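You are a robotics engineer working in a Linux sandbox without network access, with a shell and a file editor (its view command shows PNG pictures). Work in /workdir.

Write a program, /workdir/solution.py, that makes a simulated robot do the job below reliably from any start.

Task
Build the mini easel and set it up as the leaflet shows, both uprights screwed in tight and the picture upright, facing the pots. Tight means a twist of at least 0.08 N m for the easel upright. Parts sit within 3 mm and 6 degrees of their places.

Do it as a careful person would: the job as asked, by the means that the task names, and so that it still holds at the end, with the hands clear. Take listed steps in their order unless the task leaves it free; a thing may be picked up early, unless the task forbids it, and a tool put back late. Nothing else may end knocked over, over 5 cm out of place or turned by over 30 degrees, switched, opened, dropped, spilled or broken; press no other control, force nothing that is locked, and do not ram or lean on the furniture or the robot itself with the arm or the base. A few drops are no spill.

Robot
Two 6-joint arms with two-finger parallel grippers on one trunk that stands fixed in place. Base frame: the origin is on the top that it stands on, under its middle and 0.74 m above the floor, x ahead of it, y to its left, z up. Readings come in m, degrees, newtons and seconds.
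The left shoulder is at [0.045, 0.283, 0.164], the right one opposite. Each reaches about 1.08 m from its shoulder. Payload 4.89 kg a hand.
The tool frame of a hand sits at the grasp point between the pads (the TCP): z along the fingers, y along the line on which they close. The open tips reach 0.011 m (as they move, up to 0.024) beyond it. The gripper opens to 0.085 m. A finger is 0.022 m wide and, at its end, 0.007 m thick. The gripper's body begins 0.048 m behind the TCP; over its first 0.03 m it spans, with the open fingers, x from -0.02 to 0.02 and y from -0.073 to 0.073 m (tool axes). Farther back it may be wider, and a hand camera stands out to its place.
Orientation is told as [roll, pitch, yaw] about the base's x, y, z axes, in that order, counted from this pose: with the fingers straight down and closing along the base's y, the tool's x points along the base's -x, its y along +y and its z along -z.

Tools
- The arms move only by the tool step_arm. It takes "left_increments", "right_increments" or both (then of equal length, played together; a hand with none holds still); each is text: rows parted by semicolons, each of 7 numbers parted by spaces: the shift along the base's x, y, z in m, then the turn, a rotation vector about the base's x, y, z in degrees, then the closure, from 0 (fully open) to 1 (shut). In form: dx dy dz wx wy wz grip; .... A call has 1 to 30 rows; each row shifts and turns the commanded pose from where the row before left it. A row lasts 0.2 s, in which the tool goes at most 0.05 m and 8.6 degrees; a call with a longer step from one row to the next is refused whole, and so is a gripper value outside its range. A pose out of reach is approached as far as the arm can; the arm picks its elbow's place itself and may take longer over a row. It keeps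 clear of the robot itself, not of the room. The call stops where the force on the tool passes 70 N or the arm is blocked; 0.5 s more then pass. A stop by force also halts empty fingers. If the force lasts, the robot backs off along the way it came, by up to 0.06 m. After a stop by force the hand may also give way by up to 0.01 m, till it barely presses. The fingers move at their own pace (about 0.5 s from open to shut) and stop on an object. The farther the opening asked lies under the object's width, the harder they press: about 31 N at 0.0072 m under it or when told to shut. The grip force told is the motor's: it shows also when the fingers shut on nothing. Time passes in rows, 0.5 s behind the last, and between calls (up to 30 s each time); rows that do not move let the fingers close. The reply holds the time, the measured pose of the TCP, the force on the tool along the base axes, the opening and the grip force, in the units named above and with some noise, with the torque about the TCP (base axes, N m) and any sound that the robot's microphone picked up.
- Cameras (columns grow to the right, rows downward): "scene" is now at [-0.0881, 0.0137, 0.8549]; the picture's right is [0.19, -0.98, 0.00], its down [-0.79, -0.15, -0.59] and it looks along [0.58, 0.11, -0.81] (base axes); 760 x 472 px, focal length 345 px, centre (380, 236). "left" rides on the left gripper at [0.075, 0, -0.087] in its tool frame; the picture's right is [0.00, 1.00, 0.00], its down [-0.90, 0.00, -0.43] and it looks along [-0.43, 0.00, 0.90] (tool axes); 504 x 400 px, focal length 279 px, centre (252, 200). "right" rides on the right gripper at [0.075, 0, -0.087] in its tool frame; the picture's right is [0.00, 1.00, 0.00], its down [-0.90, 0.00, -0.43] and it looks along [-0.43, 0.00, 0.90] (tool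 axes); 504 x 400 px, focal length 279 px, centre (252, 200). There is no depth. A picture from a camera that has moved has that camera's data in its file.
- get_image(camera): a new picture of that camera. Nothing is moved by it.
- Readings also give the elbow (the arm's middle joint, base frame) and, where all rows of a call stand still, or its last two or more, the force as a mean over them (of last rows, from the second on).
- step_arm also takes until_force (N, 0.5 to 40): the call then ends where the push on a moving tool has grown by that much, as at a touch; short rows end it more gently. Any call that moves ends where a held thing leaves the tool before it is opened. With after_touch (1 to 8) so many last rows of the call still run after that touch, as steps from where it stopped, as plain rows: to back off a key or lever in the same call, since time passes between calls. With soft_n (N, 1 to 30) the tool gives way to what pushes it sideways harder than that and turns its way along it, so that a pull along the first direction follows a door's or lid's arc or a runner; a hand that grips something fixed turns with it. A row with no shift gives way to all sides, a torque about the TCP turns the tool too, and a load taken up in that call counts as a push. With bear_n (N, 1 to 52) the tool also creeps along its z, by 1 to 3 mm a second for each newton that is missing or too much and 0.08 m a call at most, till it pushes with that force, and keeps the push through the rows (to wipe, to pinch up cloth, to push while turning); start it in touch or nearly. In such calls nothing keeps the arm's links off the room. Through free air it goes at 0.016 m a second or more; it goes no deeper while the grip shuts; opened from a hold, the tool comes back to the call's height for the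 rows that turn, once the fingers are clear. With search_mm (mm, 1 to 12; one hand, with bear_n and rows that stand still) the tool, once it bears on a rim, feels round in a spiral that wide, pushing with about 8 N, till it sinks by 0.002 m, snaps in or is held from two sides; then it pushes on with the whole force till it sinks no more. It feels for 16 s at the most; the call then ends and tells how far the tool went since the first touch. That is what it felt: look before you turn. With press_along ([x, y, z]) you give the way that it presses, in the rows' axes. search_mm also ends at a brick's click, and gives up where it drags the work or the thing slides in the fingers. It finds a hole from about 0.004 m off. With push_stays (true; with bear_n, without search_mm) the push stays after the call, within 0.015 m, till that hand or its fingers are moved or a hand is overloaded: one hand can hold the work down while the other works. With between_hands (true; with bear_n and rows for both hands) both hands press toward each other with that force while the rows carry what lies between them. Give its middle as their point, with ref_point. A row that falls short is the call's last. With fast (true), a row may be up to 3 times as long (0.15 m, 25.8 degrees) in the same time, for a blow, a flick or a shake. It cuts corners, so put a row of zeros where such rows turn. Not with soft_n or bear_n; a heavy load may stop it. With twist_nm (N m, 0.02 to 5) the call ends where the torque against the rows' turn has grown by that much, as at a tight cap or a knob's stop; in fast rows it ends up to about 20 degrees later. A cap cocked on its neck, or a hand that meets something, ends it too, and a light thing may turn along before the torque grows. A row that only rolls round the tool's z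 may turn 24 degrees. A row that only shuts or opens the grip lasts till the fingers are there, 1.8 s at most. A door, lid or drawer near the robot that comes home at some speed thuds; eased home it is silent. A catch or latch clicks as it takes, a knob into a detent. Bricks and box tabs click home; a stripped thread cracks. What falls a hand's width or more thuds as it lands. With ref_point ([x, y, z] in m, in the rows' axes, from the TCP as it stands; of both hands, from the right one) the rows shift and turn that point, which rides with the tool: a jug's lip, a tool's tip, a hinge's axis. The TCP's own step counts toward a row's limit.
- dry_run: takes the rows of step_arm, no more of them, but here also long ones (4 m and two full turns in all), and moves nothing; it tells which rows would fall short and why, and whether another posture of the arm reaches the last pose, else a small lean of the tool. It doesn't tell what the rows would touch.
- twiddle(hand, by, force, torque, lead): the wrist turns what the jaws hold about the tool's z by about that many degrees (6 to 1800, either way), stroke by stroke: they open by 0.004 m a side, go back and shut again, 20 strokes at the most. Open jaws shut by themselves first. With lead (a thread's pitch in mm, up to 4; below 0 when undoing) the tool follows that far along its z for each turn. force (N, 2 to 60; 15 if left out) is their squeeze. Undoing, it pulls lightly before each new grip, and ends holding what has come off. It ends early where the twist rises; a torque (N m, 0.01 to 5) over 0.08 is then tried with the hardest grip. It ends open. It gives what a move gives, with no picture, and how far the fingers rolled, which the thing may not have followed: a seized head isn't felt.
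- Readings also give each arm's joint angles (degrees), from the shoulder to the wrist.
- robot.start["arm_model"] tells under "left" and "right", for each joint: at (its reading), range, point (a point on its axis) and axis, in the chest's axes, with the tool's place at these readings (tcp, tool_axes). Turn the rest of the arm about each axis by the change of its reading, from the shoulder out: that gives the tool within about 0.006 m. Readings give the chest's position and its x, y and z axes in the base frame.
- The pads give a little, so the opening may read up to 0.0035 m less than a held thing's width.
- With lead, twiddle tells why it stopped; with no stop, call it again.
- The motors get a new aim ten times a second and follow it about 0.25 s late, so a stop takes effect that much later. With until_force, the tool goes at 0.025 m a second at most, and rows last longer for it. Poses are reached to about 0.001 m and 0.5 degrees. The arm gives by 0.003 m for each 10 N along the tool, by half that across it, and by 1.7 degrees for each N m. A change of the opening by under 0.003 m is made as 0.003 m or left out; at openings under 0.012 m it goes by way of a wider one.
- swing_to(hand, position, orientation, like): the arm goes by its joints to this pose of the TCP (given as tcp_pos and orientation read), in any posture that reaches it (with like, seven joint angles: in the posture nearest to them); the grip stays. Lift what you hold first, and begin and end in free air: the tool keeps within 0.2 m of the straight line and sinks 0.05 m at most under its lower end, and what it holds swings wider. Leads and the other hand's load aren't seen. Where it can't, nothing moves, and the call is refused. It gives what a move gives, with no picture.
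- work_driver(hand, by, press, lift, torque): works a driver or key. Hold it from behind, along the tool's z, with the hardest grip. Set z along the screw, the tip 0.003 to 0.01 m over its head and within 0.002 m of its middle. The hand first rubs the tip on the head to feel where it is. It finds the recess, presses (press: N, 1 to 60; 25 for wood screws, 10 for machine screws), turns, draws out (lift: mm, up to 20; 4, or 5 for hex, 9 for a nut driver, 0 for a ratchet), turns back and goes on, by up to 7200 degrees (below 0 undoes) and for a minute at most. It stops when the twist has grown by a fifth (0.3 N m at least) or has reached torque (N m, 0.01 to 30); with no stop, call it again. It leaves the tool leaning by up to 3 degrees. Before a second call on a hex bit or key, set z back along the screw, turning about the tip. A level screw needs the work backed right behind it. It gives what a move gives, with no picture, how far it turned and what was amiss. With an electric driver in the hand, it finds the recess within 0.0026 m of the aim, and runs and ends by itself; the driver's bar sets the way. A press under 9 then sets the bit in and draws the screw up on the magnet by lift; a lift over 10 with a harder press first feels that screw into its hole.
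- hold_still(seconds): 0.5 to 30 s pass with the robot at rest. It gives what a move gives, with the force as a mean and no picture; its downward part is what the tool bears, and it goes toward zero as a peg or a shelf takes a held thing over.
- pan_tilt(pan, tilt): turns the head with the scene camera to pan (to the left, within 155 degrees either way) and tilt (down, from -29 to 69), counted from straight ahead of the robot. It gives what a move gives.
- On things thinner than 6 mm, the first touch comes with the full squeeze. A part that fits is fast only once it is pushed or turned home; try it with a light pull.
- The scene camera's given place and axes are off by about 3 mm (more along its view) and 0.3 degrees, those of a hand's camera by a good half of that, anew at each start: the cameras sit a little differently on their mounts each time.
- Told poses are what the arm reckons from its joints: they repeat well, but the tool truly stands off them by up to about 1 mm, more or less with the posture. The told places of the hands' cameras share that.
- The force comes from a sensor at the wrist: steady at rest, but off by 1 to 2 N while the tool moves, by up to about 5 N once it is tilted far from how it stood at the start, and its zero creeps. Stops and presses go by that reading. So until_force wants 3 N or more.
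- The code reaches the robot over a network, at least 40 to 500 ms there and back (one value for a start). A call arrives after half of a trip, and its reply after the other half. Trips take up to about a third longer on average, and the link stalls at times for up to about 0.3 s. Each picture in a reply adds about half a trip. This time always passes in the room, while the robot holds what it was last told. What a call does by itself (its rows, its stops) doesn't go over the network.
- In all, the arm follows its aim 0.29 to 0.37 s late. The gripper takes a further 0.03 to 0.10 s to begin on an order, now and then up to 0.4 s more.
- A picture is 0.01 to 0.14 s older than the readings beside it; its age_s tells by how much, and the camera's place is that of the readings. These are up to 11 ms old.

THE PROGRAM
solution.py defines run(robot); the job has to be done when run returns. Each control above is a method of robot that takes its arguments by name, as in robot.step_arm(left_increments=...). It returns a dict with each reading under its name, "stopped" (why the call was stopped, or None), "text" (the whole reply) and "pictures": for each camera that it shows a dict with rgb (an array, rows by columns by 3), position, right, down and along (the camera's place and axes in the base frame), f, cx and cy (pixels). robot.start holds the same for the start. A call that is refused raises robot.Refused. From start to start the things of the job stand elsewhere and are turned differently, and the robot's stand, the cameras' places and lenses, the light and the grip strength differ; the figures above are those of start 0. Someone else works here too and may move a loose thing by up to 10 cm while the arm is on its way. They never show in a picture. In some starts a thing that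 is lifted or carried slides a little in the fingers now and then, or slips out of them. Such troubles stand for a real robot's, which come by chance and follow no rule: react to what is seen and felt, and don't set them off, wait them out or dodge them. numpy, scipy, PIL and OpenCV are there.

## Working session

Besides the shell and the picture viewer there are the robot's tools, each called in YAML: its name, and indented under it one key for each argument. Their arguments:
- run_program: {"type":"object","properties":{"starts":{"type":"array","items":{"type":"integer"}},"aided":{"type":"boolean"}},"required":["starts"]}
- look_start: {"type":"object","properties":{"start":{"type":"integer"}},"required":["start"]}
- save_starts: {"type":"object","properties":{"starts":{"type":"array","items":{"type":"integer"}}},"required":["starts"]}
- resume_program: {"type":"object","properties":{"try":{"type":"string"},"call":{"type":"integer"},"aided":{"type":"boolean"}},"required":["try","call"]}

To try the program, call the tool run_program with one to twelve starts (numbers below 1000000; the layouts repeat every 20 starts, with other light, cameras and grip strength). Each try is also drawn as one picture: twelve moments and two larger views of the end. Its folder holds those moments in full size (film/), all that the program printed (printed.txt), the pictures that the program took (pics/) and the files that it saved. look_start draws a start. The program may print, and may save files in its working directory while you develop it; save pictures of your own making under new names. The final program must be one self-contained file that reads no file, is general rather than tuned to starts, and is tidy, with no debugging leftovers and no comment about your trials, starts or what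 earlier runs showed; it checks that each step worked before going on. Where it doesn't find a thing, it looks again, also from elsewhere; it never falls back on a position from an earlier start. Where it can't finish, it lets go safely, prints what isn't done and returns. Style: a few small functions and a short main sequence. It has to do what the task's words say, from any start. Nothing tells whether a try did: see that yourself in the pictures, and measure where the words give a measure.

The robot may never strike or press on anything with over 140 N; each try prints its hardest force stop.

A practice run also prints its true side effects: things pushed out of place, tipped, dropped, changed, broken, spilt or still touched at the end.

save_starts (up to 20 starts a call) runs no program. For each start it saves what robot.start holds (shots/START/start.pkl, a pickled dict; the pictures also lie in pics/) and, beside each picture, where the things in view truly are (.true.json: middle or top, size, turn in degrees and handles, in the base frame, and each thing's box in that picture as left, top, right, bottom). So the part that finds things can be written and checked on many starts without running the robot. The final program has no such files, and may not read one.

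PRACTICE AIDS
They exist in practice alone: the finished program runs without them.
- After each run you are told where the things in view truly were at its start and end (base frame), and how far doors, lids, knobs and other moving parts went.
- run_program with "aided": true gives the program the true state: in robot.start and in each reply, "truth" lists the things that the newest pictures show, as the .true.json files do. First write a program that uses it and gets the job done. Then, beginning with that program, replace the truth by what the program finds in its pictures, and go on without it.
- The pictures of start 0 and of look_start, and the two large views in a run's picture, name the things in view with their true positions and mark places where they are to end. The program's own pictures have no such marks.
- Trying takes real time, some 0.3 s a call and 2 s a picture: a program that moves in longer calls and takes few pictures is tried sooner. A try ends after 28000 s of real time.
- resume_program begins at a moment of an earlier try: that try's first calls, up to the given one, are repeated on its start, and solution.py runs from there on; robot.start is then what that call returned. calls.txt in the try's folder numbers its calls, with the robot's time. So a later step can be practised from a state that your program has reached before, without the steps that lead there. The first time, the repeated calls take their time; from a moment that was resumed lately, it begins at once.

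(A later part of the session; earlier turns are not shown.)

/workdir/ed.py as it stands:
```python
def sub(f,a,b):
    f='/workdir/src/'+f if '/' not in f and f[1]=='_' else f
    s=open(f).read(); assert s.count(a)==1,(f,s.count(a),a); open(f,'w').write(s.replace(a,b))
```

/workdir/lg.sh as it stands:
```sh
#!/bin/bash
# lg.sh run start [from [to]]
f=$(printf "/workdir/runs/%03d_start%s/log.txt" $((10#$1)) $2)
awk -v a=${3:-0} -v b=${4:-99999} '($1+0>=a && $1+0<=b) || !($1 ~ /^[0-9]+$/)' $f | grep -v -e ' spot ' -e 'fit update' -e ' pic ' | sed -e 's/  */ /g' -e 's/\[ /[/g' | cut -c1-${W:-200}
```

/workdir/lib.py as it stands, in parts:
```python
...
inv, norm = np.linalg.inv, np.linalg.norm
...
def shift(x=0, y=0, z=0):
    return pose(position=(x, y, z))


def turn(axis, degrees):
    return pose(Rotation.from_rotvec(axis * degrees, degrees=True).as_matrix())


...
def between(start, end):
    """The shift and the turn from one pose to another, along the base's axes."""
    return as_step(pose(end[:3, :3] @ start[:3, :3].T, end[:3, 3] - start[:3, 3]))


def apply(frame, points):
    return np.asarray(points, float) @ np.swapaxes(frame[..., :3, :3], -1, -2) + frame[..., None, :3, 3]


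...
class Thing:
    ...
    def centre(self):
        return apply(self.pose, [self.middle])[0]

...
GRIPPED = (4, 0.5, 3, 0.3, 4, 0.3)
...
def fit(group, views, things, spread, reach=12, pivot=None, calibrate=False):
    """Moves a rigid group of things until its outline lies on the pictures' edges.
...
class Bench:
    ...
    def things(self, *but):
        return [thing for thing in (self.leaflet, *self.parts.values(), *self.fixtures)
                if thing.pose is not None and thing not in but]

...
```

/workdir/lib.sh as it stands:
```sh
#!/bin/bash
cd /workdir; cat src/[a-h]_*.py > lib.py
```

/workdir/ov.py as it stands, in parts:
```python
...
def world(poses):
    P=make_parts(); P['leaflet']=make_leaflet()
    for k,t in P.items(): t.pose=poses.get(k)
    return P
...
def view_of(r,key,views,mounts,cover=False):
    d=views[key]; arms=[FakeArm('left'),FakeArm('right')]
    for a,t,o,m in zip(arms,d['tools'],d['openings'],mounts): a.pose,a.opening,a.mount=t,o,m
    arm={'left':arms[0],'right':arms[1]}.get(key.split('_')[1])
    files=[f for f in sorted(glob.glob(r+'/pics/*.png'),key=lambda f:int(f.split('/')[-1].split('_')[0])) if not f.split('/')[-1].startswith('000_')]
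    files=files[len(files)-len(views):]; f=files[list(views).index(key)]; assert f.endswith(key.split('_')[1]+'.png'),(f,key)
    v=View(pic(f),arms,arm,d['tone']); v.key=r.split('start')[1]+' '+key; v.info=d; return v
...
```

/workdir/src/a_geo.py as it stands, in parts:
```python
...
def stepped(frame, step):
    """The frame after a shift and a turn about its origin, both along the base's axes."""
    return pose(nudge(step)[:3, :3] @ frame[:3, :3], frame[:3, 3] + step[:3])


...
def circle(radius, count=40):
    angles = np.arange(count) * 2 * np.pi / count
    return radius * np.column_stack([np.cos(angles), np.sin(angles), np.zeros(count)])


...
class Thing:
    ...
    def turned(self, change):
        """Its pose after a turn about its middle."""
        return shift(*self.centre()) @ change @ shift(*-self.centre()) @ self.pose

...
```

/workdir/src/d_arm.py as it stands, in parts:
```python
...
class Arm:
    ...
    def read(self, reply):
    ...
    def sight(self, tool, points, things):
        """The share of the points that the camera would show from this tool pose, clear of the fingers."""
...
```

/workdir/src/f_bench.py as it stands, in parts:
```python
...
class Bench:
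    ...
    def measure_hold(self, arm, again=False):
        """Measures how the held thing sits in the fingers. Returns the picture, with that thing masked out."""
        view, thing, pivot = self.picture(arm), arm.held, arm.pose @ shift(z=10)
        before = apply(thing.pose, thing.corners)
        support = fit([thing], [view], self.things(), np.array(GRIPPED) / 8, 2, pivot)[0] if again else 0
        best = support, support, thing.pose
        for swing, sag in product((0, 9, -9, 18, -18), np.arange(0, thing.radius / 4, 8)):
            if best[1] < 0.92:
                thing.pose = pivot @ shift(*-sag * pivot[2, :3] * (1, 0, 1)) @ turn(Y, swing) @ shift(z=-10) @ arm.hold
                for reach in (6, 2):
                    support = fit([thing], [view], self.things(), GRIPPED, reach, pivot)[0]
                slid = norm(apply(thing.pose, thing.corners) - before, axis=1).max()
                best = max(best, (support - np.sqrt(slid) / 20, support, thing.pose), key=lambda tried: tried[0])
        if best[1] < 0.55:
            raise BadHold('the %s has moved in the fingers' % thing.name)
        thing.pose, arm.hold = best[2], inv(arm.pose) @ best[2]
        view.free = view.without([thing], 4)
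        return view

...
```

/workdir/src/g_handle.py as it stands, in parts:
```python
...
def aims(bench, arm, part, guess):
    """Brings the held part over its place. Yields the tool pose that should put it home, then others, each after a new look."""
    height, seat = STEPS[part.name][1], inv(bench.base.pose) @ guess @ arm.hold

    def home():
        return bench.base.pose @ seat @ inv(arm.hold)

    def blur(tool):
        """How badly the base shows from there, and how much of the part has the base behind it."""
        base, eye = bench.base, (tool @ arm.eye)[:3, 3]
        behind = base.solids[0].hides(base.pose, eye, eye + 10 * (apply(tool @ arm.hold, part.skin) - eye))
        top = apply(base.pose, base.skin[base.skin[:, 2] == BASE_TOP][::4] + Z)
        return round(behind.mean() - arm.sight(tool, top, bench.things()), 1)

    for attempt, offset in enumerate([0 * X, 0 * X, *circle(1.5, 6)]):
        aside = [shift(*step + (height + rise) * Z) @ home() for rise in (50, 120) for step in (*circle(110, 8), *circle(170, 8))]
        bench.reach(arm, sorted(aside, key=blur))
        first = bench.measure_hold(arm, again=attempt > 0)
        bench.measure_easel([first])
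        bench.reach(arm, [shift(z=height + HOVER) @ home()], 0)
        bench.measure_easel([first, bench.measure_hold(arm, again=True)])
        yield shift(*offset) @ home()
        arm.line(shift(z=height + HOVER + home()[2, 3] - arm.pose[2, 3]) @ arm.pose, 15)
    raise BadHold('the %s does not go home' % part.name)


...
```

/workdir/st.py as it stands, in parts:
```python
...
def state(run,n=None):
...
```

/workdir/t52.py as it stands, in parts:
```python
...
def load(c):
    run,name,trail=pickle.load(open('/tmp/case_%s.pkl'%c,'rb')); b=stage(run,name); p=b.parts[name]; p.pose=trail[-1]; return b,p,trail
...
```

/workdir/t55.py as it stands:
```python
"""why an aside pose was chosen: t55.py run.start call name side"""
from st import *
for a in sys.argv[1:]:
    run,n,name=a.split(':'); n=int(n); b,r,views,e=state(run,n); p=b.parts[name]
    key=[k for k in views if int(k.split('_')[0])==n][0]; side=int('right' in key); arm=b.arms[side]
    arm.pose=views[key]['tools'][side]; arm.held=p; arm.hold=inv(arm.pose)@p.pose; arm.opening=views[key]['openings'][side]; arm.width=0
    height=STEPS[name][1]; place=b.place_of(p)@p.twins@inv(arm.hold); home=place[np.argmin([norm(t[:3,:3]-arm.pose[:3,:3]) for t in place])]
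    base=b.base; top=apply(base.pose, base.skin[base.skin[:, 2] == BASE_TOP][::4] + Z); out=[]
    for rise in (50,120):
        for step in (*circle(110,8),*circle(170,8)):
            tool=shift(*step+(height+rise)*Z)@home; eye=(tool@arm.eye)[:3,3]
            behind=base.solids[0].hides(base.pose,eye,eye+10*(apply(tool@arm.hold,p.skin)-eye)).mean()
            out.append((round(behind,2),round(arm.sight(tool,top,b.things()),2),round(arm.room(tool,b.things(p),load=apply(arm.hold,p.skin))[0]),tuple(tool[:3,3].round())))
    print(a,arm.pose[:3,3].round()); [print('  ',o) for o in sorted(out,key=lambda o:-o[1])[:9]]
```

```bash
cd /workdir && grep -h TROUBLE runs/028_*/log.txt runs/029_*/log.txt runs/027_*/log.txt | sed 's/.*TROUBLE //; s/ [12] / /' | sort | uniq -c | sort -rn; grep -c "easel is not" runs/02[789]_*/log.txt | grep -v ":0"; W=200 ./lg.sh 030 301 163 164 | cut -c1-170;  W=200 ./lg.sh 030 309 176 177 | cut -c1-170;  W=200 ./lg.sh 030 313 272 273 | cut -c1-170; python3 ov.py 030.301:164 030.309:177 030.313:273 -z
```

```text
     19 no grasp of the upright has room
     14 the left arm cannot get a view of the tub
     14 the collar slipped out of the fingers
     14 no grasp of the clamp has room
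     11 the crest slipped out of the fingers
      9 no grasp of the canvas has room
      9 a move was refused: row steps farther than a row can; nothing moved
      8 the crest is not where it was
      7 the tub slipped out of the fingers
      6 the clamp slipped out of the fingers
      5 the left arm did not get there (None)
      5 the ledge slipped out of the fingers
      5 the fingers missed the clamp
      4 the beaker slipped out of the fingers
      3 the beaker has moved
      3 no grasp of the crest has room
      2 the upright slipped out of the fingers
      2 the upright does not go home
      2 the left arm has no free way
      2 the canvas is not where it was
      1 the upright has moved
      1 the upright does not get tight
      1 the fingers missed the upright 2
      1 the crest has moved
      1 the crest does not go home
      1 the canvas slipped out of the fingers
      1 the beaker is not where it was
      1 the beaker is not in its place
163 601.6 step r _dropping<<genexpr> 20 [469.9 139.2 327.5] [-0.4 54.9 -35.1] F [1. -3. 1.1] op 40.8 
164 601.6 fit measure_hold collar 2 ['164_right'] 0.38 0.56 (461.3 145.9 296.5) y-94.4 l0.2 moved [0.1 -0.2 -0.4 0.1 0.1 0. ] err [0.3 0.8 -0.5] 
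164 601.6 fit measure_hold collar 2 ['164_right'] 0.39 0.58 (461.0 145.8 296.1) y-94.4 l0.7 moved [-0.3 -0.1 -0.4 0.3 0.4 0. ] err [0.1 0.7 -0.9] 
164 601.6 fit measure_hold collar 2 ['164_right'] 0.39 0.57 (458.4 148.0 297.2) y-94.7 l8.8 moved [0.3 -0.3 -0.5 -0.1 -0.1 0. ] err [-1.1 1.9 0. ] 
164 601.6 fit measure_hold collar 2 ['164_right'] 0.32 0.47 (458.2 147.9 296.5) y-94.7 l8.5 moved [-0.2 -0. -0.7 -0.2 -0.2 0. ] err [-1.3 1.9 -0.6] 
164 601.6 fit measure_hold collar 2 ['164_right'] 0.30 0.49 (463.7 144.3 297.5) y-94.6 l8.5 moved [-0.7 0.5 0.8 0.3 0.4 -0. ] err [1.2 0.3 0.4] 
164 601.6 fit measure_hold collar 2 ['164_right'] 0.31 0.48 (463.5 144.4 297.9) y-94.6 l8.3 moved [-0.2 0.1 0.3 0.1 0.2 -0. ] err [1.1 0.3 0.7] 
164 601.6 fit measure_hold collar 2 ['164_right'] 0.35 0.54 (455.5 150.0 297.9) y-95.7 l17.9 moved [0.5 -0.4 -1.1 -0.1 -0.1 0. ] err [-2.5 2.9 0.3] 
164 601.6 fit measure_hold collar 2 ['164_right'] 0.36 0.56 (455.3 150.1 297.4) y-95.7 l17.9 moved [-0.2 0.1 -0.5 0. 0. 0. ] err [-2.7 3. -0.2] 
164 601.6 fit measure_hold collar 2 ['164_right'] 0.27 0.43 (466.3 142.5 298.1) y-95.5 l17.6 moved [-1.4 0.9 0.9 0.2 0.3 -0. ] err [2.3 -0.4 0.5] 
164 601.6 fit measure_hold collar 2 ['164_right'] 0.26 0.43 (465.8 142.8 298.5) y-95.4 l17.1 moved [-0.5 0.3 0.4 0.3 0.4 -0. ] err [1.9 -0.2 1. ] 
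164 601.6 TROUBLE the collar 2 has moved in the fingers
176 578.7 step r _dropping<<genexpr> 13 [623.5 45.1 325.2] [0. 55.4 138.4] F [0. -3.8 -2.6] op 43.5 
177 578.7 fit measure_hold collar 1 ['177_right'] 0.34 0.50 (632.3 37.4 298.3) y153.4 l0.1 moved [-0.2 0.1 0.1 0.2 0.2 -0. ] err [0.3 -0.6 0.3] 
177 578.7 fit measure_hold collar 1 ['177_right'] 0.38 0.56 (631.8 37.7 298.8) y153.4 l0.8 moved [-0.5 0.3 0.5 0.5 0.6 -0. ] err [-0.1 -0.4 0.8] 
177 578.7 fit measure_hold collar 1 ['177_right'] 0.37 0.52 (634.5 35.4 299.0) y153.5 l9.2 moved [-0.5 0.3 -0.1 0.1 0.1 -0. ] err [1.1 -1.3 0.8] 
177 578.7 fit measure_hold collar 1 ['177_right'] 0.36 0.50 (634.4 35.4 299.0) y153.5 l9.1 moved [-0.2 0. 0. 0.1 0.1 -0. ] err [1. -1.3 0.9] 
177 578.7 fit measure_hold collar 1 ['177_right'] 0.33 0.47 (631.0 38.7 298.3) y153.5 l7.7 moved [1. -0.9 0.4 -0.7 -0.8 -0. ] err [0.2 -0.4 0.2] 
177 578.7 fit measure_hold collar 1 ['177_right'] 0.33 0.46 (631.1 38.6 298.5) y153.5 l7.2 moved [0.1 -0.1 0.3 -0.3 -0.4 -0. ] err [0.2 -0.4 0.4] 
177 578.7 fit measure_hold collar 1 ['177_right'] 0.34 0.49 (637.0 33.3 300.3) y154.1 l18.3 moved [-0.3 0.2 -0.1 0. 0. -0. ] err [2.2 -2.2 1.7] 
177 578.7 fit measure_hold collar 1 ['177_right'] 0.35 0.51 (636.8 33.3 300.3) y154.1 l18.2 moved [-0.2 0.1 0. 0. 0. -0. ] err [2. -2.2 1.7] 
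177 578.7 fit measure_hold collar 1 ['177_right'] 0.23 0.37 (629.0 40.4 298.9) y154.0 l17.1 moved [1.5 -1.4 0.8 -0.4 -0.4 -0. ] err [-0.3 0.1 0.4] 
177 578.7 fit measure_hold collar 1 ['177_right'] 0.41 0.53 (630.2 39.3 300.0) y154.0 l16.5 moved [1.2 -1.1 1. -0.4 -0.5 -0. ] err [0.7 -0.9 1.5] 
177 578.7 TROUBLE the collar 1 has moved in the fingers
272 913.6 step r _dropping<<genexpr> 15 [496. -207.5 328.6] [0.3 55.4 -54.1] F [-0.6 0.1 -0.6] op 40.3 
273 913.6 fit measure_hold collar 2 ['273_right'] 0.46 0.70 (490.8 -199.8 296.5) y-84.2 l0.4 moved [0.7 -1.2 -1.5 0.2 0.2 0. ] err [1.9 -1.8 1.5] 
273 913.6 fit measure_hold collar 2 ['273_right'] 0.52 0.77 (490.2 -199.6 295.2) y-84.2 l0.9 moved [-0.6 0.1 -1.3 0.4 0.3 0. ] err [1.3 -1.7 0.2] 
273 913.6 fit measure_hold collar 2 ['273_right'] 0.36 0.57 (488.8 -196.9 296.9) y-84.5 l8.7 moved [1. -1.5 -1.8 -0.4 -0.3 -0. ] err [0.9 -0.4 1.7] 
273 913.6 fit measure_hold collar 2 ['273_right'] 0.36 0.57 (488.7 -196.9 296.1) y-84.5 l8.4 moved [-0.1 0. -0.8 -0.2 -0.2 -0. ] err [0.8 -0.3 1. ] 
273 913.6 fit measure_hold collar 2 ['273_right'] 0.39 0.59 (492.3 -201.7 297.3) y-84.5 l8.1 moved [-0.1 0. -0.6 0.7 0.5 0. ] err [2.3 -2.4 2.2] 
273 913.6 fit measure_hold collar 2 ['273_right'] 0.39 0.61 (491.9 -201.3 296.7) y-84.4 l6.8 moved [-0.3 0.4 -0.6 1. 0.7 0. ] err [2.1 -2.1 1.6] 
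273 913.6 fit measure_hold collar 2 ['273_right'] 0.33 0.54 (486.3 -193.5 298.5) y-85.5 l18.2 moved [0.7 -1. -1.5 0.1 0.1 0. ] err [-0.5 1.5 2.8] 
273 913.6 fit measure_hold collar 2 ['273_right'] 0.33 0.55 (486.1 -193.4 297.7) y-85.5 l18.5 moved [-0.2 0.1 -0.8 0.2 0.2 0. ] err [-0.6 1.6 2.1] 
273 913.6 fit measure_hold collar 2 ['273_right'] 0.23 0.42 (494.3 -204.6 298.8) y-85.5 l17.8 moved [-0.3 0.4 0.3 0. 0. 0. ] err [3.2 -3.6 3.2] 
273 913.6 fit measure_hold collar 2 ['273_right'] 0.23 0.42 (494.2 -204.5 298.7) y-85.5 l17.8 moved [-0.1 0. -0. 0. 0. 0. ] err [3. -3.5 3.2] 
273 913.6 TROUBLE the collar 2 has moved in the fingers
```

View /workdir/view/a.png

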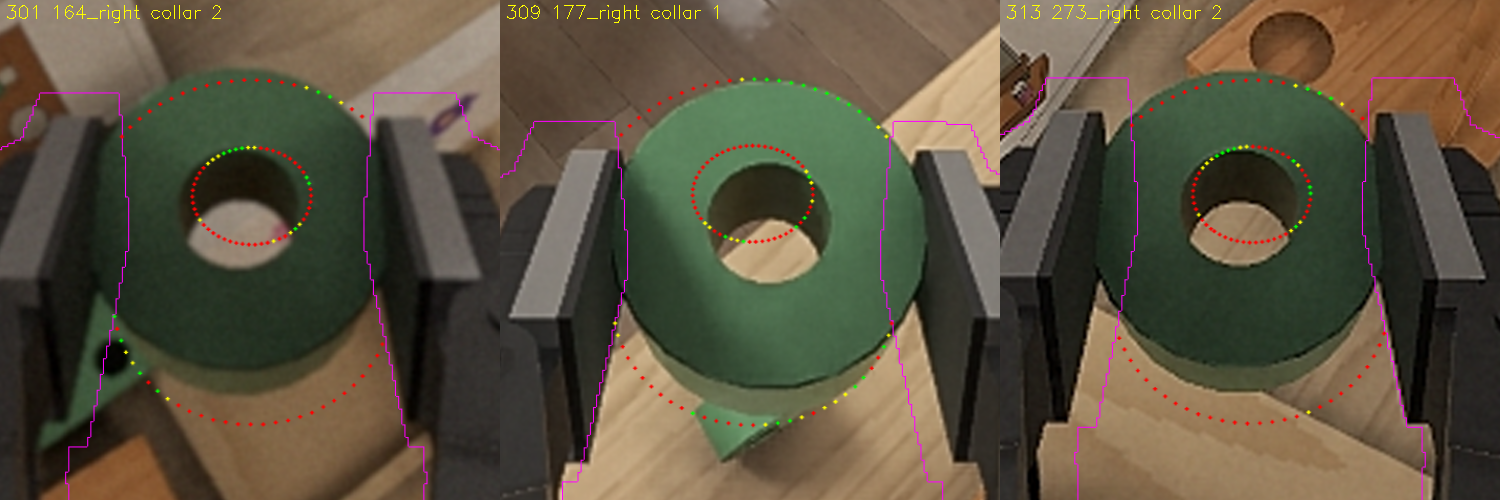

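```bash
cd /workdir && diff <(cat old/v029/[a-h]_*.py) <(cat old/v030/[a-h]_*.py) | grep -v "^[0-9]" | cut -c1-160 | head -70; cat t50.py; cat t46.py
```

```text
<               grasps=(from_above((0, 25), 0, 6, 28, (0, 20, -20)) + from_above(ends, 0, 6, 28, leans)
---
>               grasps=(from_above((0, -25), 0, 6, 28, (0, 20, -20)) + from_above(ends[::-1], 0, 6, 28, leans)
> def sample(image, pixels):
>     return cv2.remap(image, pixels.astype(np.float32), None, cv2.INTER_LINEAR, borderMode=cv2.BORDER_REPLICATE)
> 
> 
<     sample = lambda image, at: cv2.remap(image, at.astype(np.float32), None, cv2.INTER_LINEAR, borderMode=cv2.BORDER_REPLICATE)
< def mark_seen(thing, views):
<     """How plainly the pictures show a grey or blue spot where the thing has its mark (0.5 if they cannot tell)."""
<     scores = []
<     for view in views if thing.mark else ():
<         point = apply(thing.pose, [thing.mark])
<         pixel, depth = view.project(point)
<         column, row = pixel[0].round().astype(int)
<         size = int(5 * view.lens[0, 0] / max(depth[0], 50))
<         patch = np.s_[max(row - size, 0):row + size + 1, max(column - size, 0):column + size + 1]
<         if (size > 1 and min(row, column) > 0 and view.free[patch].sum() == (2 * size + 1) ** 2
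<                 and not thing.solids[0].hides(thing.pose, view.camera[:3, 3], point)[0]):
<             red, chroma = view.rgb[patch][..., 0] + 4, view.chroma[patch] - view.tone
<             warmth = red * (1 - 0.6 * np.exp(chroma[..., 1] - chroma[..., 0]))
<             scores.append(np.clip(1 - warmth.min() / (0.4 * np.median(red)), 0, 1))
<     return np.mean(scores) if scores else 0.5
---
> def mark_seen(thing, view):
>     """Yields how plainly the picture shows a grey or blue spot where the thing has its mark, if it can tell."""
>     point = apply(thing.pose, [thing.mark])
>     pixel, depth = view.project(point)
>     column, row = pixel[0].round().astype(int)
>     size = int(5 * view.lens[0, 0] / max(depth[0], 50))
>     patch = np.s_[max(row - size, 0):row + size + 1, max(column - size, 0):column + size + 1]
>     if (size > 1 and min(row, column) > 0 and view.free[patch].sum() == (2 * size + 1) ** 2
>             and not thing.solids[0].hides(thing.pose, view.camera[:3, 3], point)[0]):
>         red, chroma = view.rgb[patch][..., 0] + 4, view.chroma[patch] - view.tone
>         warmth = red * (1 - 0.6 * np.exp(chroma[..., 1] - chroma[..., 0]))
>         yield np.clip(1 - warmth.min() / (0.4 * np.median(red)), 0, 1)
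> 
> 
> def mouth_seen(beaker, view):
>     """Yields how plainly the end that the picture shows is as it should be: the mouth darker than its rim, the bottom not."""
>     for height, facing in ((55, 1), (0, -1)):
>         rings = apply(beaker.pose, [circle(radius) + height * Z for radius in (15, 20.5)])
>         pixels, ray = np.array([view.project(ring)[0] for ring in rings]), view.camera[:3, 3] - rings[0, 0]
>         if norm(ray) < 550 and facing * unit(ray) @ beaker.pose[:3, 2] > 0.25 and sample(view.free, pixels).all():
>             inside, rim = np.median(sample(view.rgb, pixels).sum(-1) + 12, axis=1)
>             yield np.clip(0.5 + 2 * facing * (0.72 - inside / rim), 0, 1)
> 
> 
> def right_way_round(thing, views):
>     """How plainly the pictures show that the thing's ends are not mixed up (0.5 if they cannot tell)."""
>     test = mark_seen if thing.mark else mouth_seen if thing.name == 'beaker' else None
>     return np.mean([score for view in views if test for score in test(thing, view)] or [0.5])
<             tries.append((score + support * mark_seen(thing, views) - 0.06 * freedom, support, thing.pose))
---
>             tries.append((score + support * right_way_round(thing, views) - 0.06 * freedom, support, thing.pose))
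< def dislodge(bench, part):
---
> def shoves(bench, part, choices):
>     """Yields ways to push the part to where it can be gripped, the best first, as (arm, tool pose behind the part, push)."""
>     points, centre, things = apply(part.pose, part.skin), part.centre(), bench.things(part)
> 
>     def is_free(push):
>         swept = points + np.linspace(0.2, 1, 5)[:, None, None] * push
>         return bench.on_table(centre + 1.5 * push[None]) and gaps(swept, 0, things, table=False).min() > -3
> 
>     def gain(push):
>         headroom = gaps(centre + push + np.outer((60, 130), Z), 110, things, table=False).mean()
>         return headroom - norm(push) / 5 + 60 * bool(picks(bench, part, shift(*push) @ part.pose, choices))
> 
>     for push in sorted(filter(is_free, (*circle(35, 16), *circle(70, 16), *circle(110, 16))), key=gain, reverse=True):
"""the held part drawn at its grasp-time hold and first measured hold: t50.py run.start call name"""
from st import *
run,n,name=sys.argv[1],int(sys.argv[2]),sys.argv[3]
r=rundir(run); ev,views=pickle.load(open(r+'/events.pkl','rb'))
es=[e for e in ev if e['n']==n and e['who']=='measure_hold']; L=[]
for T in (es[0]['before'],es[1]['after']):
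    P=world(es[0]['poses']); P[name].pose=T; v=view_of(r,es[0]['views'][0],views,es[0]['mounts'])
    L.append(draw(v,list(P.values()),2.5,True,True,[P[name]])[:800,300:960])
cv2.imwrite('view/a.png',np.hstack(L))
"""lowerings that stopped early, and lateral shifts while lowering"""
import glob,re,sys,collections
S=collections.defaultdict(list)
for f in sorted(sum([glob.glob('runs/%s*/log.txt'%a) for a in sys.argv[1:]],[])):
    L=open(f).read().split('\n'); name=None; i=0
    for i,l in enumerate(L):
        m=re.search(r'fit measure_hold (\w+)',l)
        if m: name=m.group(1)
        if 'settle<build_in' in l and 'until' not in l and 'lower' in L[i+1]:
            vec=lambda l:[[float(x) for x in g.split()] for g in re.findall(r'\[([-\d. ]+)\]',l)]
            j=i+1
            while 'lower' in L[j+1]: j+=1
            a,b=vec(l),vec(L[j]); ok='aims' not in L[j+1]
            S[name].append((f[5:-8],ok,((a[0][0]-b[0][0])**2+(a[0][1]-b[0][1])**2)**.5))
for k,v in S.items(): print(k,len(v),'failed',[x[0][1:3]+'.'+x[0][9:] for x in v if not x[1]],'shift',' '.join('%.1f'%x for x in sorted(x[2] for x in v)[len(v)//2::max(1,len(v)//8)]))
```

```bash
cd /workdir && cat > t56.py <<'E'
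"""first hold fits replayed with other spreads"""
from st import *
import collections
S=collections.defaultdict(list); alts=[GRIPPED,(4,1,3,0.3,4,0.3),(4,1.5,3,0.3,4,0.3),(4,1.5,3,1,4,1)]
for r in sorted(sum([glob.glob('runs/'+a) for a in sys.argv[1:]],[])):
    ev,views=pickle.load(open(r+'/events.pkl','rb')); done=set()
    for e in ev:
        if e['who']!='measure_hold' or e['n'] in done: continue
        done.add(e['n'])
        if e['spread'][0]<1 or (e['r'][0]>0.9 and e['n']%4): continue
        P=world(e['poses']); v=view_of(r,e['views'][0],views,e['mounts']); p=P[e['name']]; row=[]
        for sp in alts:
            p.pose=e['before']
            for reach in (6,2): s=fit([p],[v],[t for t in P.values() if t.pose is not None],sp,reach,e['pivot'])[0]
            d=inv(e['pivot'])[:3,:3]@(p.centre()-apply(e['before'],[p.middle])[0]); row.append((s,d[1]))
        S[e['name'].split()[0]].append((r[5:8]+'.'+r[14:]+':%d'%e['n'],row))
for k,v in S.items():
    a=np.array([x[1] for x in v]); print(k,len(v),'mean support',a[:,:,0].mean(0).round(3),'rms y',np.sqrt((a[:,:,1]**2).mean(0)).round(2))
    for key,row in v:
        if max(s for s,_ in row)-min(s for s,_ in row)>0.12: print('    ',key,' '.join('%.2f(%.1f)'%x for x in row))
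E
(python3 t56.py '030*' > /tmp/o1 & python3 t56.py '029*' > /tmp/o2; wait; cat /tmp/o1; echo; cat /tmp/o2)
```

```text
upright 15 mean support [0.98 0.99 0.99 0.99] rms y [0.52 0.56 0.56 0.56]
     030.309:118 0.78(-0.5) 0.90(-0.9) 0.98(-0.9) 0.96(-0.8)
clamp 3 mean support [0.99 0.99 0.99 0.99] rms y [0.63 0.63 0.63 0.62]
tub 4 mean support [0.9  0.97 0.97 0.96] rms y [0.71 1.04 1.06 1.04]
     030.300:354 0.73(-0.5) 1.00(-1.5) 1.00(-1.5) 1.00(-1.4)
collar 13 mean support [0.85 0.98 0.98 0.99] rms y [0.71 1.32 1.33 1.33]
     030.301:164 0.39(-0.3) 0.98(-2.0) 0.97(-2.0) 0.98(-2.0)
     030.309:177 0.38(0.2) 0.97(2.3) 0.97(2.3) 0.97(2.3)
     030.313:273 0.52(-0.5) 0.98(-1.9) 0.98(-1.9) 0.99(-1.9)
ledge 7 mean support [0.86 0.88 0.88 0.93] rms y [1.13 1.2  1.21 1.23]
     030.301:216 0.72(0.5) 0.71(0.5) 0.72(0.4) 0.85(-0.0)
crest 3 mean support [0.95 0.95 0.95 0.96] rms y [0.37 0.48 0.49 0.42]
beaker 4 mean support [1.   1.   1.   0.99] rms y [0.26 0.29 0.29 0.28]
canvas 1 mean support [1. 1. 1. 1.] rms y [0.62 0.67 0.68 0.63]

upright 21 mean support [0.95 0.97 0.97 0.99] rms y [0.39 0.46 0.46 0.46]
     029.220:63 0.81(-1.0) 0.98(-1.3) 1.00(-1.3) 0.98(-1.3)
     029.221:59 0.81(0.4) 0.79(0.3) 0.77(0.2) 1.00(0.4)
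     029.221:74 0.86(-0.0) 0.84(-0.2) 0.88(-0.2) 0.98(-0.1)
collar 8 mean support [0.98 0.99 0.98 0.99] rms y [0.74 0.87 0.89 0.89]
crest 8 mean support [0.94 0.96 0.96 0.95] rms y [0.63 0.86 0.9  0.84]
beaker 4 mean support [0.83 0.85 0.85 0.88] rms y [0.47 0.69 0.76 0.77]
ledge 7 mean support [0.83 0.85 0.85 0.92] rms y [1.12 1.22 1.21 1.17]
     029.217:192 0.75(0.5) 0.75(0.4) 0.74(0.4) 0.87(0.1)
     029.219:194 0.69(1.1) 0.69(1.2) 0.68(1.2) 0.82(0.9)
     029.221:521 0.83(0.1) 0.97(-0.3) 0.97(-0.3) 0.98(-0.3)
     029.223:191 0.67(0.6) 0.67(0.6) 0.67(0.4) 0.85(-0.0)
canvas 4 mean support [1.   1.   1.   0.99] rms y [0.88 0.97 0.99 0.88]
clamp 2 mean support [0.99 0.99 0.99 0.99] rms y [1.29 1.3  1.3  1.3 ]
tub 4 mean support [0.94 1.   1.   1.  ] rms y [0.54 0.92 0.93 0.91]
     029.216:339 0.76(-0.4) 1.00(-1.4) 1.00(-1.5) 1.00(-1.4)
```

```bash
cd /workdir && cat > t57.py <<'E'
"""rod and ledge holds: where the stud or bores go with a looser prior, and how many aims it took"""
from st import *
alts=[GRIPPED,(4,1.5,3,0.3,4,0.3),(4,1.5,3,1,4,1)]
for r in sorted(sum([glob.glob('runs/'+a) for a in sys.argv[1:]],[])):
    ev,views=pickle.load(open(r+'/events.pkl','rb')); done=set(); L=open(r+'/log.txt').read().split('\n')
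    for e in ev:
        if e['who']!='measure_hold' or e['n'] in done: continue
        done.add(e['n'])
        if e['spread'][0]<1 or not ('upright' in e['name'] or 'ledge' in e['name']): continue
        P=world(e['poses']); v=view_of(r,e['views'][0],views,e['mounts']); p=P[e['name']]; row=[]
        for sp in alts:
            p.pose=e['before']
            for reach in (6,2): s=fit([p],[v],[t for t in P.values() if t.pose is not None],sp,reach,e['pivot'])[0]
            row.append((s,apply(p.pose,[(0,0,-7)] if 'upr' in p.name else [(-55,0,0),(55,0,0)])))
        after=[l for l in L if l[:4].strip().isdigit() and int(l.split()[0])>e['n']]
        end=next((i for i,l in enumerate(after) if 'twid' in l or 'fingers<build_in' in l or 'TROUBLE' in l),len(after))
        aims=sum('line<aims' in l for l in after[:end])
        d=[norm((x[1]-row[0][1])[:,:2],axis=1).max() for x in row[1:]]
        if aims or max(d)>0.45: print(r[5:8]+'.'+r[14:],e['n'],e['name'],'retries',aims,'support',*['%.2f'%x[0] for x in row],'moves %.1f %.1f'%tuple(d))
E
(python3 t57.py '030*' '028_start20[0-5]' > /tmp/o1 & python3 t57.py '029*' '028_start20[6-9]' '028_start21*'> /tmp/o2; wait; cat /tmp/o1 /tmp/o2)
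```

```text
028.200 101 upright 2 retries 0 support 0.98 1.00 1.00 moves 0.3 0.5
028.201 56 upright 1 retries 0 support 0.96 1.00 1.00 moves 0.3 0.5
028.202 198 ledge retries 0 support 0.93 0.98 1.00 moves 0.4 0.7
028.203 232 ledge retries 0 support 0.70 0.68 0.82 moves 0.0 1.1
028.205 46 upright 1 retries 0 support 0.98 0.98 0.98 moves 0.9 0.9
028.205 91 upright 2 retries 0 support 1.00 1.00 1.00 moves 1.1 1.1
030.300 46 upright 1 retries 0 support 0.99 0.99 0.99 moves 0.4 0.5
030.301 216 ledge retries 0 support 0.72 0.72 0.85 moves 0.1 1.3
030.301 237 ledge retries 0 support 0.89 0.97 0.97 moves 1.0 1.3
030.305 46 upright 1 retries 0 support 0.99 0.99 0.99 moves 0.5 0.9
030.305 192 ledge retries 0 support 0.97 0.99 0.99 moves 0.1 0.5
030.307 34 upright 1 retries 1 support 0.99 0.99 0.99 moves 0.3 0.1
030.307 44 upright 1 retries 1 support 1.00 1.00 0.98 moves 0.1 0.3
030.308 45 upright 1 retries 0 support 0.99 0.99 0.99 moves 0.7 0.7
030.308 90 upright 2 retries 0 support 0.99 0.99 0.99 moves 0.5 0.5
030.308 190 ledge retries 0 support 0.80 0.81 0.88 moves 0.4 0.9
030.309 118 upright 2 retries 0 support 0.78 0.98 0.96 moves 0.3 0.9
030.309 286 ledge retries 0 support 0.95 0.99 0.98 moves 0.4 0.5
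030.312 227 ledge retries 0 support 0.71 0.73 0.82 moves 0.1 0.9
028.207 34 upright 1 retries 1 support 0.96 0.97 0.97 moves 0.2 0.2
028.207 44 upright 1 retries 1 support 1.00 0.96 0.96 moves 0.1 0.2
028.208 45 upright 1 retries 0 support 0.99 0.99 0.99 moves 0.6 1.2
028.208 90 upright 2 retries 0 support 1.00 1.00 1.00 moves 0.7 0.1
028.209 79 upright 2 retries 1 support 0.99 0.99 0.99 moves 0.1 0.2
028.209 89 upright 2 retries 1 support 0.96 1.00 1.00 moves 0.2 0.4
028.210 101 upright 2 retries 0 support 0.96 0.96 0.98 moves 0.1 0.7
028.210 193 ledge retries 0 support 0.60 0.95 0.59 moves 0.9 1.2
028.211 200 ledge retries 0 support 0.90 0.92 1.00 moves 0.1 0.6
029.214 91 upright 2 retries 0 support 0.97 0.95 0.95 moves 1.0 1.1
029.215 192 ledge retries 0 support 0.91 0.91 0.97 moves 0.1 0.5
029.217 192 ledge retries 0 support 0.75 0.74 0.87 moves 0.1 1.3
029.218 193 ledge retries 0 support 0.98 0.97 0.99 moves 0.3 0.5
029.219 194 ledge retries 0 support 0.69 0.68 0.82 moves 0.2 1.1
029.220 63 upright 1 retries 0 support 0.81 1.00 0.98 moves 0.3 0.5
029.220 199 ledge retries 0 support 0.98 0.98 0.99 moves 0.4 0.8
029.221 49 upright 1 retries 8 support 0.98 0.99 0.99 moves 0.2 0.1
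029.221 59 upright 1 retries 8 support 0.81 0.77 1.00 moves 0.2 1.3
029.221 74 upright 1 retries 7 support 0.86 0.88 0.98 moves 0.2 0.9
029.221 89 upright 1 retries 6 support 0.88 0.88 1.00 moves 0.1 0.5
029.221 104 upright 1 retries 5 support 0.88 0.96 1.00 moves 0.3 0.5
029.221 119 upright 1 retries 4 support 0.91 0.96 1.00 moves 0.2 0.7
029.221 134 upright 1 retries 3 support 0.96 0.98 1.00 moves 0.2 0.7
029.221 149 upright 1 retries 2 support 0.98 0.98 0.98 moves 0.1 0.2
029.221 164 upright 1 retries 1 support 1.00 1.00 1.00 moves 0.1 0.1
029.221 186 upright 1 retries 8 support 0.98 0.98 0.98 moves 0.1 0.1
029.221 201 upright 1 retries 7 support 0.98 0.96 0.96 moves 0.1 0.1
029.221 216 upright 1 retries 6 support 0.98 0.98 0.97 moves 0.1 0.2
029.221 231 upright 1 retries 5 support 0.98 0.96 0.98 moves 0.1 0.2
029.221 246 upright 1 retries 4 support 1.00 1.00 1.00 moves 0.0 0.0
029.221 261 upright 1 retries 3 support 1.00 1.00 1.00 moves 0.1 0.1
029.221 276 upright 1 retries 2 support 1.00 1.00 1.00 moves 0.0 0.1
029.221 291 upright 1 retries 1 support 1.00 1.00 1.00 moves 0.0 0.1
029.221 313 upright 1 retries 5 support 1.00 0.98 0.98 moves 0.0 0.1
029.221 328 upright 1 retries 4 support 0.98 0.98 1.00 moves 0.1 0.2
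029.221 343 upright 1 retries 3 support 0.98 1.00 1.00 moves 0.0 0.1
029.221 358 upright 1 retries 2 support 1.00 0.98 1.00 moves 0.1 0.1
029.221 373 upright 1 retries 1 support 1.00 1.00 1.00 moves 0.1 0.0
029.221 521 ledge retries 0 support 0.83 0.97 0.98 moves 0.6 0.9
029.222 46 upright 1 retries 1 support 0.99 0.98 0.98 moves 0.1 0.1
029.222 56 upright 1 retries 1 support 0.96 1.00 1.00 moves 0.3 0.7
029.222 71 upright 1 retries 0 support 1.00 1.00 1.00 moves 0.1 0.5
029.222 117 upright 2 retries 0 support 0.96 1.00 1.00 moves 0.3 0.6
029.223 91 upright 2 retries 0 support 1.00 1.00 1.00 moves 1.3 1.4
029.223 191 ledge retries 0 support 0.67 0.67 0.85 moves 0.2 1.6
```

```bash
cd /workdir && grep -E "TROUBLE|line<touch|twid" runs/029_start221/log.txt | awk 'NR<=60' | cut -c1-150 | awk 'NR%2==0 || /TROUBLE|twid/' | sed -E 's/ +/ /g; s/step . line<touch<screw_in//; s/\{[^}]*\}//' | cut -c1-110; grep -E "fit confirm upright 1|fit measure_easel" runs/029_start221/log.txt | awk 'NR%12==0' | head -8 | cut -c1-150
```

```text
 70 178.0  10  [459. -72.1 248. ] [ 0.3 0.8 87.3] F [-1.1 -1.7 0.9] op 15.9 STOP stopped in row 10 (le
 85 204.5  10  [457.1 -73.3 248.4] [ 0.2 1. 86.9] F [-0.1 -0.3 0.5] op 15.9 
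100 230.8  10  [454.5 -77.7 248.9] [ 0. 1.1 86.8] F [-0.1 0.3 0.7] op 15.9 
115 256.8  9  [453.2 -76.8 249.3] [-0.2 0.6 86.9] F [ 0. -0.2 0.8] op 15.9 
130 282.9  9  [449.6 -84.8 250.1] [-0.2 -1. 87.4] F [-0.1 -0.3 0.6] op 15.9 
145 307.5  10  [445. -91. 248.3] [-0.4 -1.7 87.4] F [-0.1 -0.3 1.2] op 15.9 
160 331.2  10  [445.4 -92. 248.8] [ 0. -1.8 87. ] F [-0.3 -0.3 0.1] op 15.9 
175 356.6  10  [447.8 -91.6 249.2] [ 0.2 -1.8 87. ] F [-0.5 -0.5 0.7] op 15.9 
177 359.7 TROUBLE the upright 1 does not go home
181 363.2 TROUBLE the left arm has no free way
197 392.1  10  [445.2 -95.6 248.9] [-0.2 -2.2 72.1] F [ 0. -0.7 0.1] op 15.9 
212 416.1  10  [ 441.2 -101.8 247. ] [-0.1 -3.1 73.1] F [ 0.1 -2.6 0.2] op 15.9 STOP stopped in row 10 
227 440.1  9  [ 441.4 -101.8 248.8] [-0.2 -2.4 72.7] F [-1.4 -3.2 0.9] op 15.6 
242 464.0  10  [ 439.5 -103. 249.5] [ 0.2 -2.1 73.1] F [-1. -2.6 -0.2] op 15.6 STOP stopped in row 10 
257 487.9  10  [ 436.2 -103.2 249.7] [-0.3 -1.9 72.7] F [0.2 0. 0.6] op 15.6 
272 512.0  10  [ 432.7 -106.7 249.9] [-0.3 -1.9 72.2] F [ 0.2 -0.5 1.3] op 15.6 
287 535.6  10  [ 433.5 -107.2 249.8] [ 0. -1.6 72.2] F [ 0.1 -0.1 2.8] op 15.6 
302 559.8  10  [ 435.6 -106.4 251.6] [ 0.2 -1.5 72.4] F [ 0. -0.2 3.7] op 15.6 
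304 562.9 TROUBLE the upright 1 does not go home
308 566.4 TROUBLE the left arm has no free way
324 596.5  10  [ 434.1 -107.1 250.9] [-0.4 -1.4 72.1] F [-0.4 -3.5 2.1] op 15.6 
339 620.4  10  [ 432.9 -108.7 249.8] [-0.1 -1.7 71.7] F [-1.3 -2.2 0.2] op 15.6 
354 646.0  10  [ 433.3 -109.3 251.4] [-0.3 -1.4 72.3] F [0.7 0.6 3.4] op 15.6 
369 670.8  10  [ 432.6 -107.9 251.3] [ 0.2 -1.7 71.8] F [0.1 0.2 0.5] op 15.6 
384 695.2  10  [ 426.6 -116. 250.3] [-0.3 -2.7 72.1] F [-0.8 -2.7 0.6] op 15.6 STOP stopped in row 10 
399 719.2  10  [ 423.6 -118.7 254. ] [-0.2 -2.5 71.5] F [ 0. -3. 0.1] op 15.6 STOP stopped in row 10 
402 786.6 twid l screw_in<build 1  [ 417.6 -115.9 253.5] [ -2.3 0.5 161.2] F [ 0.2 -0.6 1.1] op 24.8 fi
403 818.8 twid l screw_in<build 1  [ 417.4 -115.9 252.6] [ 1.2 1.1 -50.1] F [ 0.1 -0.1 1.1] op 24.8 fi
443 900.1  10  [427.9 -3.8 248.7] [ 0.1 0. 84.2] F [-0.3 -0.6 1.8] op 15.6 STOP stopped in row 6 (lef
446 974.6 twid l screw_in<build 1  [427.3 -4.7 244.7] [ -0.1 -0.5 -156.1] F [ 0.1 -0.1 1.2] op 24.8 fi
447 996.6 twid l screw_in<build 1  [427.8 -4.4 244.2] [ -0.1 0.1 -33.6] F [-0.2 0. 1.3] op 24.8 finge
575 1358.1 TROUBLE the clamp slipped out of the fingers
 91  212.9   fit measure_easel base ['089_left', '091_left'] 0.93 1.40 (500.3 -29.5 -0.2) y86.9 l0.0 moved [ 0.  0. -0.  0.  0. -0.] err  
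136  289.6   fit measure_easel base ['134_left', '136_left'] 0.93 1.43 (494.9 -40.6 -0.4) y87.1 l0.1 moved [ 0.   0.  -0.1 -0.   0.  -0. ] err  
188  374.9   fit measure_easel base ['186_left', '188_left'] 0.94 1.43 (492.1 -45.0 -0.6) y87.5 l0.1 moved [-0.  -0.   0.1 -0.  -0.   0. ] err  
233  446.9   fit measure_easel base ['231_left', '233_left'] 0.94 1.42 (485.6 -54.3 -0.4) y87.9 l0.1 moved [-0. -0.  0.  0. -0.  0.] err  
278  518.8   fit measure_easel base ['276_left', '278_left'] 0.97 1.46 (480.6 -58.6 -0.5) y87.3 l0.1 moved [ 0. -0. -0.  0.  0.  0.] err  
330  603.4   fit measure_easel base ['328_left', '330_left'] 0.96 1.45 (479.1 -61.1 -0.5) y87.1 l0.1 moved [ 0.  0.  0.  0.  0. -0.] err  
375  677.7   fit measure_easel base ['373_left', '375_left'] 0.94 1.43 (474.1 -68.3 -0.4) y86.9 l0.1 moved [-0. -0.  0. -0. -0. -0.] err  
435  885.9   fit measure_easel base ['433_left', '435_left'] 0.94 1.40 (467.7 -65.2 -0.1) y84.2 l0.1 moved [-0. -0.  0.  0. -0. -0.] err  
```

```bash
cd /workdir && python3 - <<'E'
from ed import sub
sub('f_bench.py',"""        for swing, sag in product((0, 9, -9, 18, -18), np.arange(0, thing.radius / 4, 8)):
            if best[1] < 0.92:
                thing.pose = pivot @ shift(*-sag * pivot[2, :3] * (1, 0, 1)) @ turn(Y, swing) @ shift(z=-10) @ arm.hold
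""","""        for swing, sag, side in product((0, 9, -9, 18, -18), np.arange(0, thing.radius / 4, 8), (0, 1.6, -1.6)):
            if best[1] < 0.92:
                thing.pose = pivot @ shift(*-sag * pivot[2, :3] * (1, 0, 1)) @ turn(Y, swing) @ shift(0, side, -10) @ arm.hold
""")
sub('g_handle.py',"""        \"\"\"How badly the base shows from there, and how much of the part has the base behind it.\"\"\"""","""        \"\"\"How badly the base shows from there, and how much of a wooden part has the base behind it.\"\"\"""")
sub('g_handle.py',"return round(behind.mean() - arm.sight","return round(('wood' in part.colours) * behind.mean() - arm.sight")
E
./lib.sh; cat > t58.py <<'E'
"""measure_hold replayed: t58.py run.start:call:name"""
from st import *
for a in sys.argv[1:]:
    run,n,name=a.split(':'); n=int(n); b,r,views,e=state(run,n); p=b.parts[name]; ev=pickle.load(open(r+'/events.pkl','rb'))[0]
    e=[e for e in ev if e['n']==n and e['who']=='measure_hold'][0]; key=e['views'][0]; side=int('right' in key); arm=b.arms[side]
    v=view_of(r,key,views,e['mounts']); b.picture=lambda arm:v
    arm.pose=views[key]['tools'][side]; arm.held=p; p.pose=e['before']; arm.hold=h=inv(arm.pose)@p.pose
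    try: b.measure_hold(arm); print(a,between(h,arm.hold).round(1))
    except Trouble as t: print(a,t)
E
python3 t58.py "030.301:164:collar 2" "030.309:177:collar 1" "030.313:273:collar 2" 028.210:193:ledge 029.219:194:ledge 029.223:191:ledge 030.300:354:tub "030.309:118:upright 2" "029.220:63:upright 1"
```

```text
030.301:164:collar 2 [-0.6 -2.   1.   0.   1.4  0. ]
030.309:177:collar 1 [-0.6  2.2  0.7 -0.   0.5 -0. ]
030.313:273:collar 2 [-3.4 -1.9  1.4  0.   0.5  0. ]
028.210:193:ledge [-9.   0.1  2.8 -0.4 -5.3  0.2]
029.219:194:ledge [ 0.4  1.1  3.9 -0.5  0.3  0.3]
029.223:191:ledge [-1.7 -0.4  3.3 -0.4  0.8  0.2]
030.300:354:tub [ 0.1 -1.5 -0.9 -0.   1.5  0. ]
030.309:118:upright 2 [ 0.3 -0.4  1.4 -0.3 -0.2 -0. ]
029.220:63:upright 1 [ 0.5 -1.1  0.3 -0.1 -0.1 -0. ]
```

```bash
cd /workdir && grep "fit measure_hold" runs/028_start210/log.txt | awk '$1==193' | cut -c1-150 | sed -n '2p;$p'; python3 - <<'E'
from ed import sub
sub('g_handle.py',"""        \"\"\"How badly the base shows from there, and how much of a wooden part has the base behind it.\"\"\"
""","""        \"\"\"How badly the base shows from there, how much of a wooden part has it behind, and how far the hand is turned.\"\"\"
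""")
sub('g_handle.py',"""        return round(('wood' in part.colours) * behind.mean() - arm.sight(tool, top, bench.things()), 1)
""","""        turned = norm(between(tool, home())[3:]) / 120
        return round(('wood' in part.colours) * behind.mean() - arm.sight(tool, top, bench.things()) + turned, 1)
""")
sub('g_handle.py',"""        aside = [shift(*step + (height + rise) * Z) @ home() for rise in (50, 120) for step in (*circle(110, 8), *circle(170, 8))]
""","""        aside = [stepped(home(), (x, y, height + rise, 0, 0, yaw))
                 for yaw, rise, (x, y, _) in product((0, 45, -45), (50, 120), (*circle(110, 8), *circle(170, 8)))]
""")
E
grep -n "def stepped" -A5 src/a_geo.py; grep -n "def between" -A5 src/a_geo.py; ./lib.sh; sed -i 's/for rise in (50,120):/for yaw,rise in product((0,45,-45),(50,120)):/; s/tool=shift(\*step+(height+rise)\*Z)@home;/tool=stepped(home,(*step[:2],height+rise,0,0,yaw));/; s/out.append((round(behind,2)/out.append((yaw/; s/sorted(out,key=lambda o:-o\[1\])\[:9\]/sorted([o for o in out if o[2]>10],key=lambda o:-o[1])[:6]/' t55.py; python3 t55.py "030.304:155:collar 2" | sed 's/np.float64//g'
```

```text
193  708.7   fit measure_hold ledge ['193_right'] 0.60 0.94 (339.5 -14.7 290.1) y65.3 l4.1 moved [-0.3 -0.  -3.3 -1.7  0.8  0. ] err  
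193  708.7   fit measure_hold ledge ['193_right'] 0.97 1.43 (340.1 -15.1 286.8) y64.8 l5.9 moved [ 0.  -0.1  0.2 -0.2  0.  -0.2] err  
71:def stepped(frame, step):
72-    """The frame after a shift and a turn about its origin, both along the base's axes."""
73-    return pose(nudge(step)[:3, :3] @ frame[:3, :3], frame[:3, 3] + step[:3])
74-
75-
76-def as_step(frame):
80:def between(start, end):
81-    """The shift and the turn from one pose to another, along the base's axes."""
82-    return as_step(pose(end[:3, :3] @ start[:3, :3].T, end[:3, 3] - start[:3, 3]))
83-
84-
85-def apply(frame, points):
030.304:155:collar 2 [295.  68. 325.]
   (-45, (0.14), 27, ((530.0), (-52.0), (326.0)))
   (0, (0.0), 40, ((300.0), (68.0), (326.0)))
   (0, (0.0), 40, ((332.0), (-10.0), (326.0)))
   (0, (0.0), 40, ((410.0), (-42.0), (326.0)))
   (0, (0.0), 34, ((240.0), (68.0), (326.0)))
   (0, (0.0), 40, ((290.0), (-52.0), (326.0)))
```

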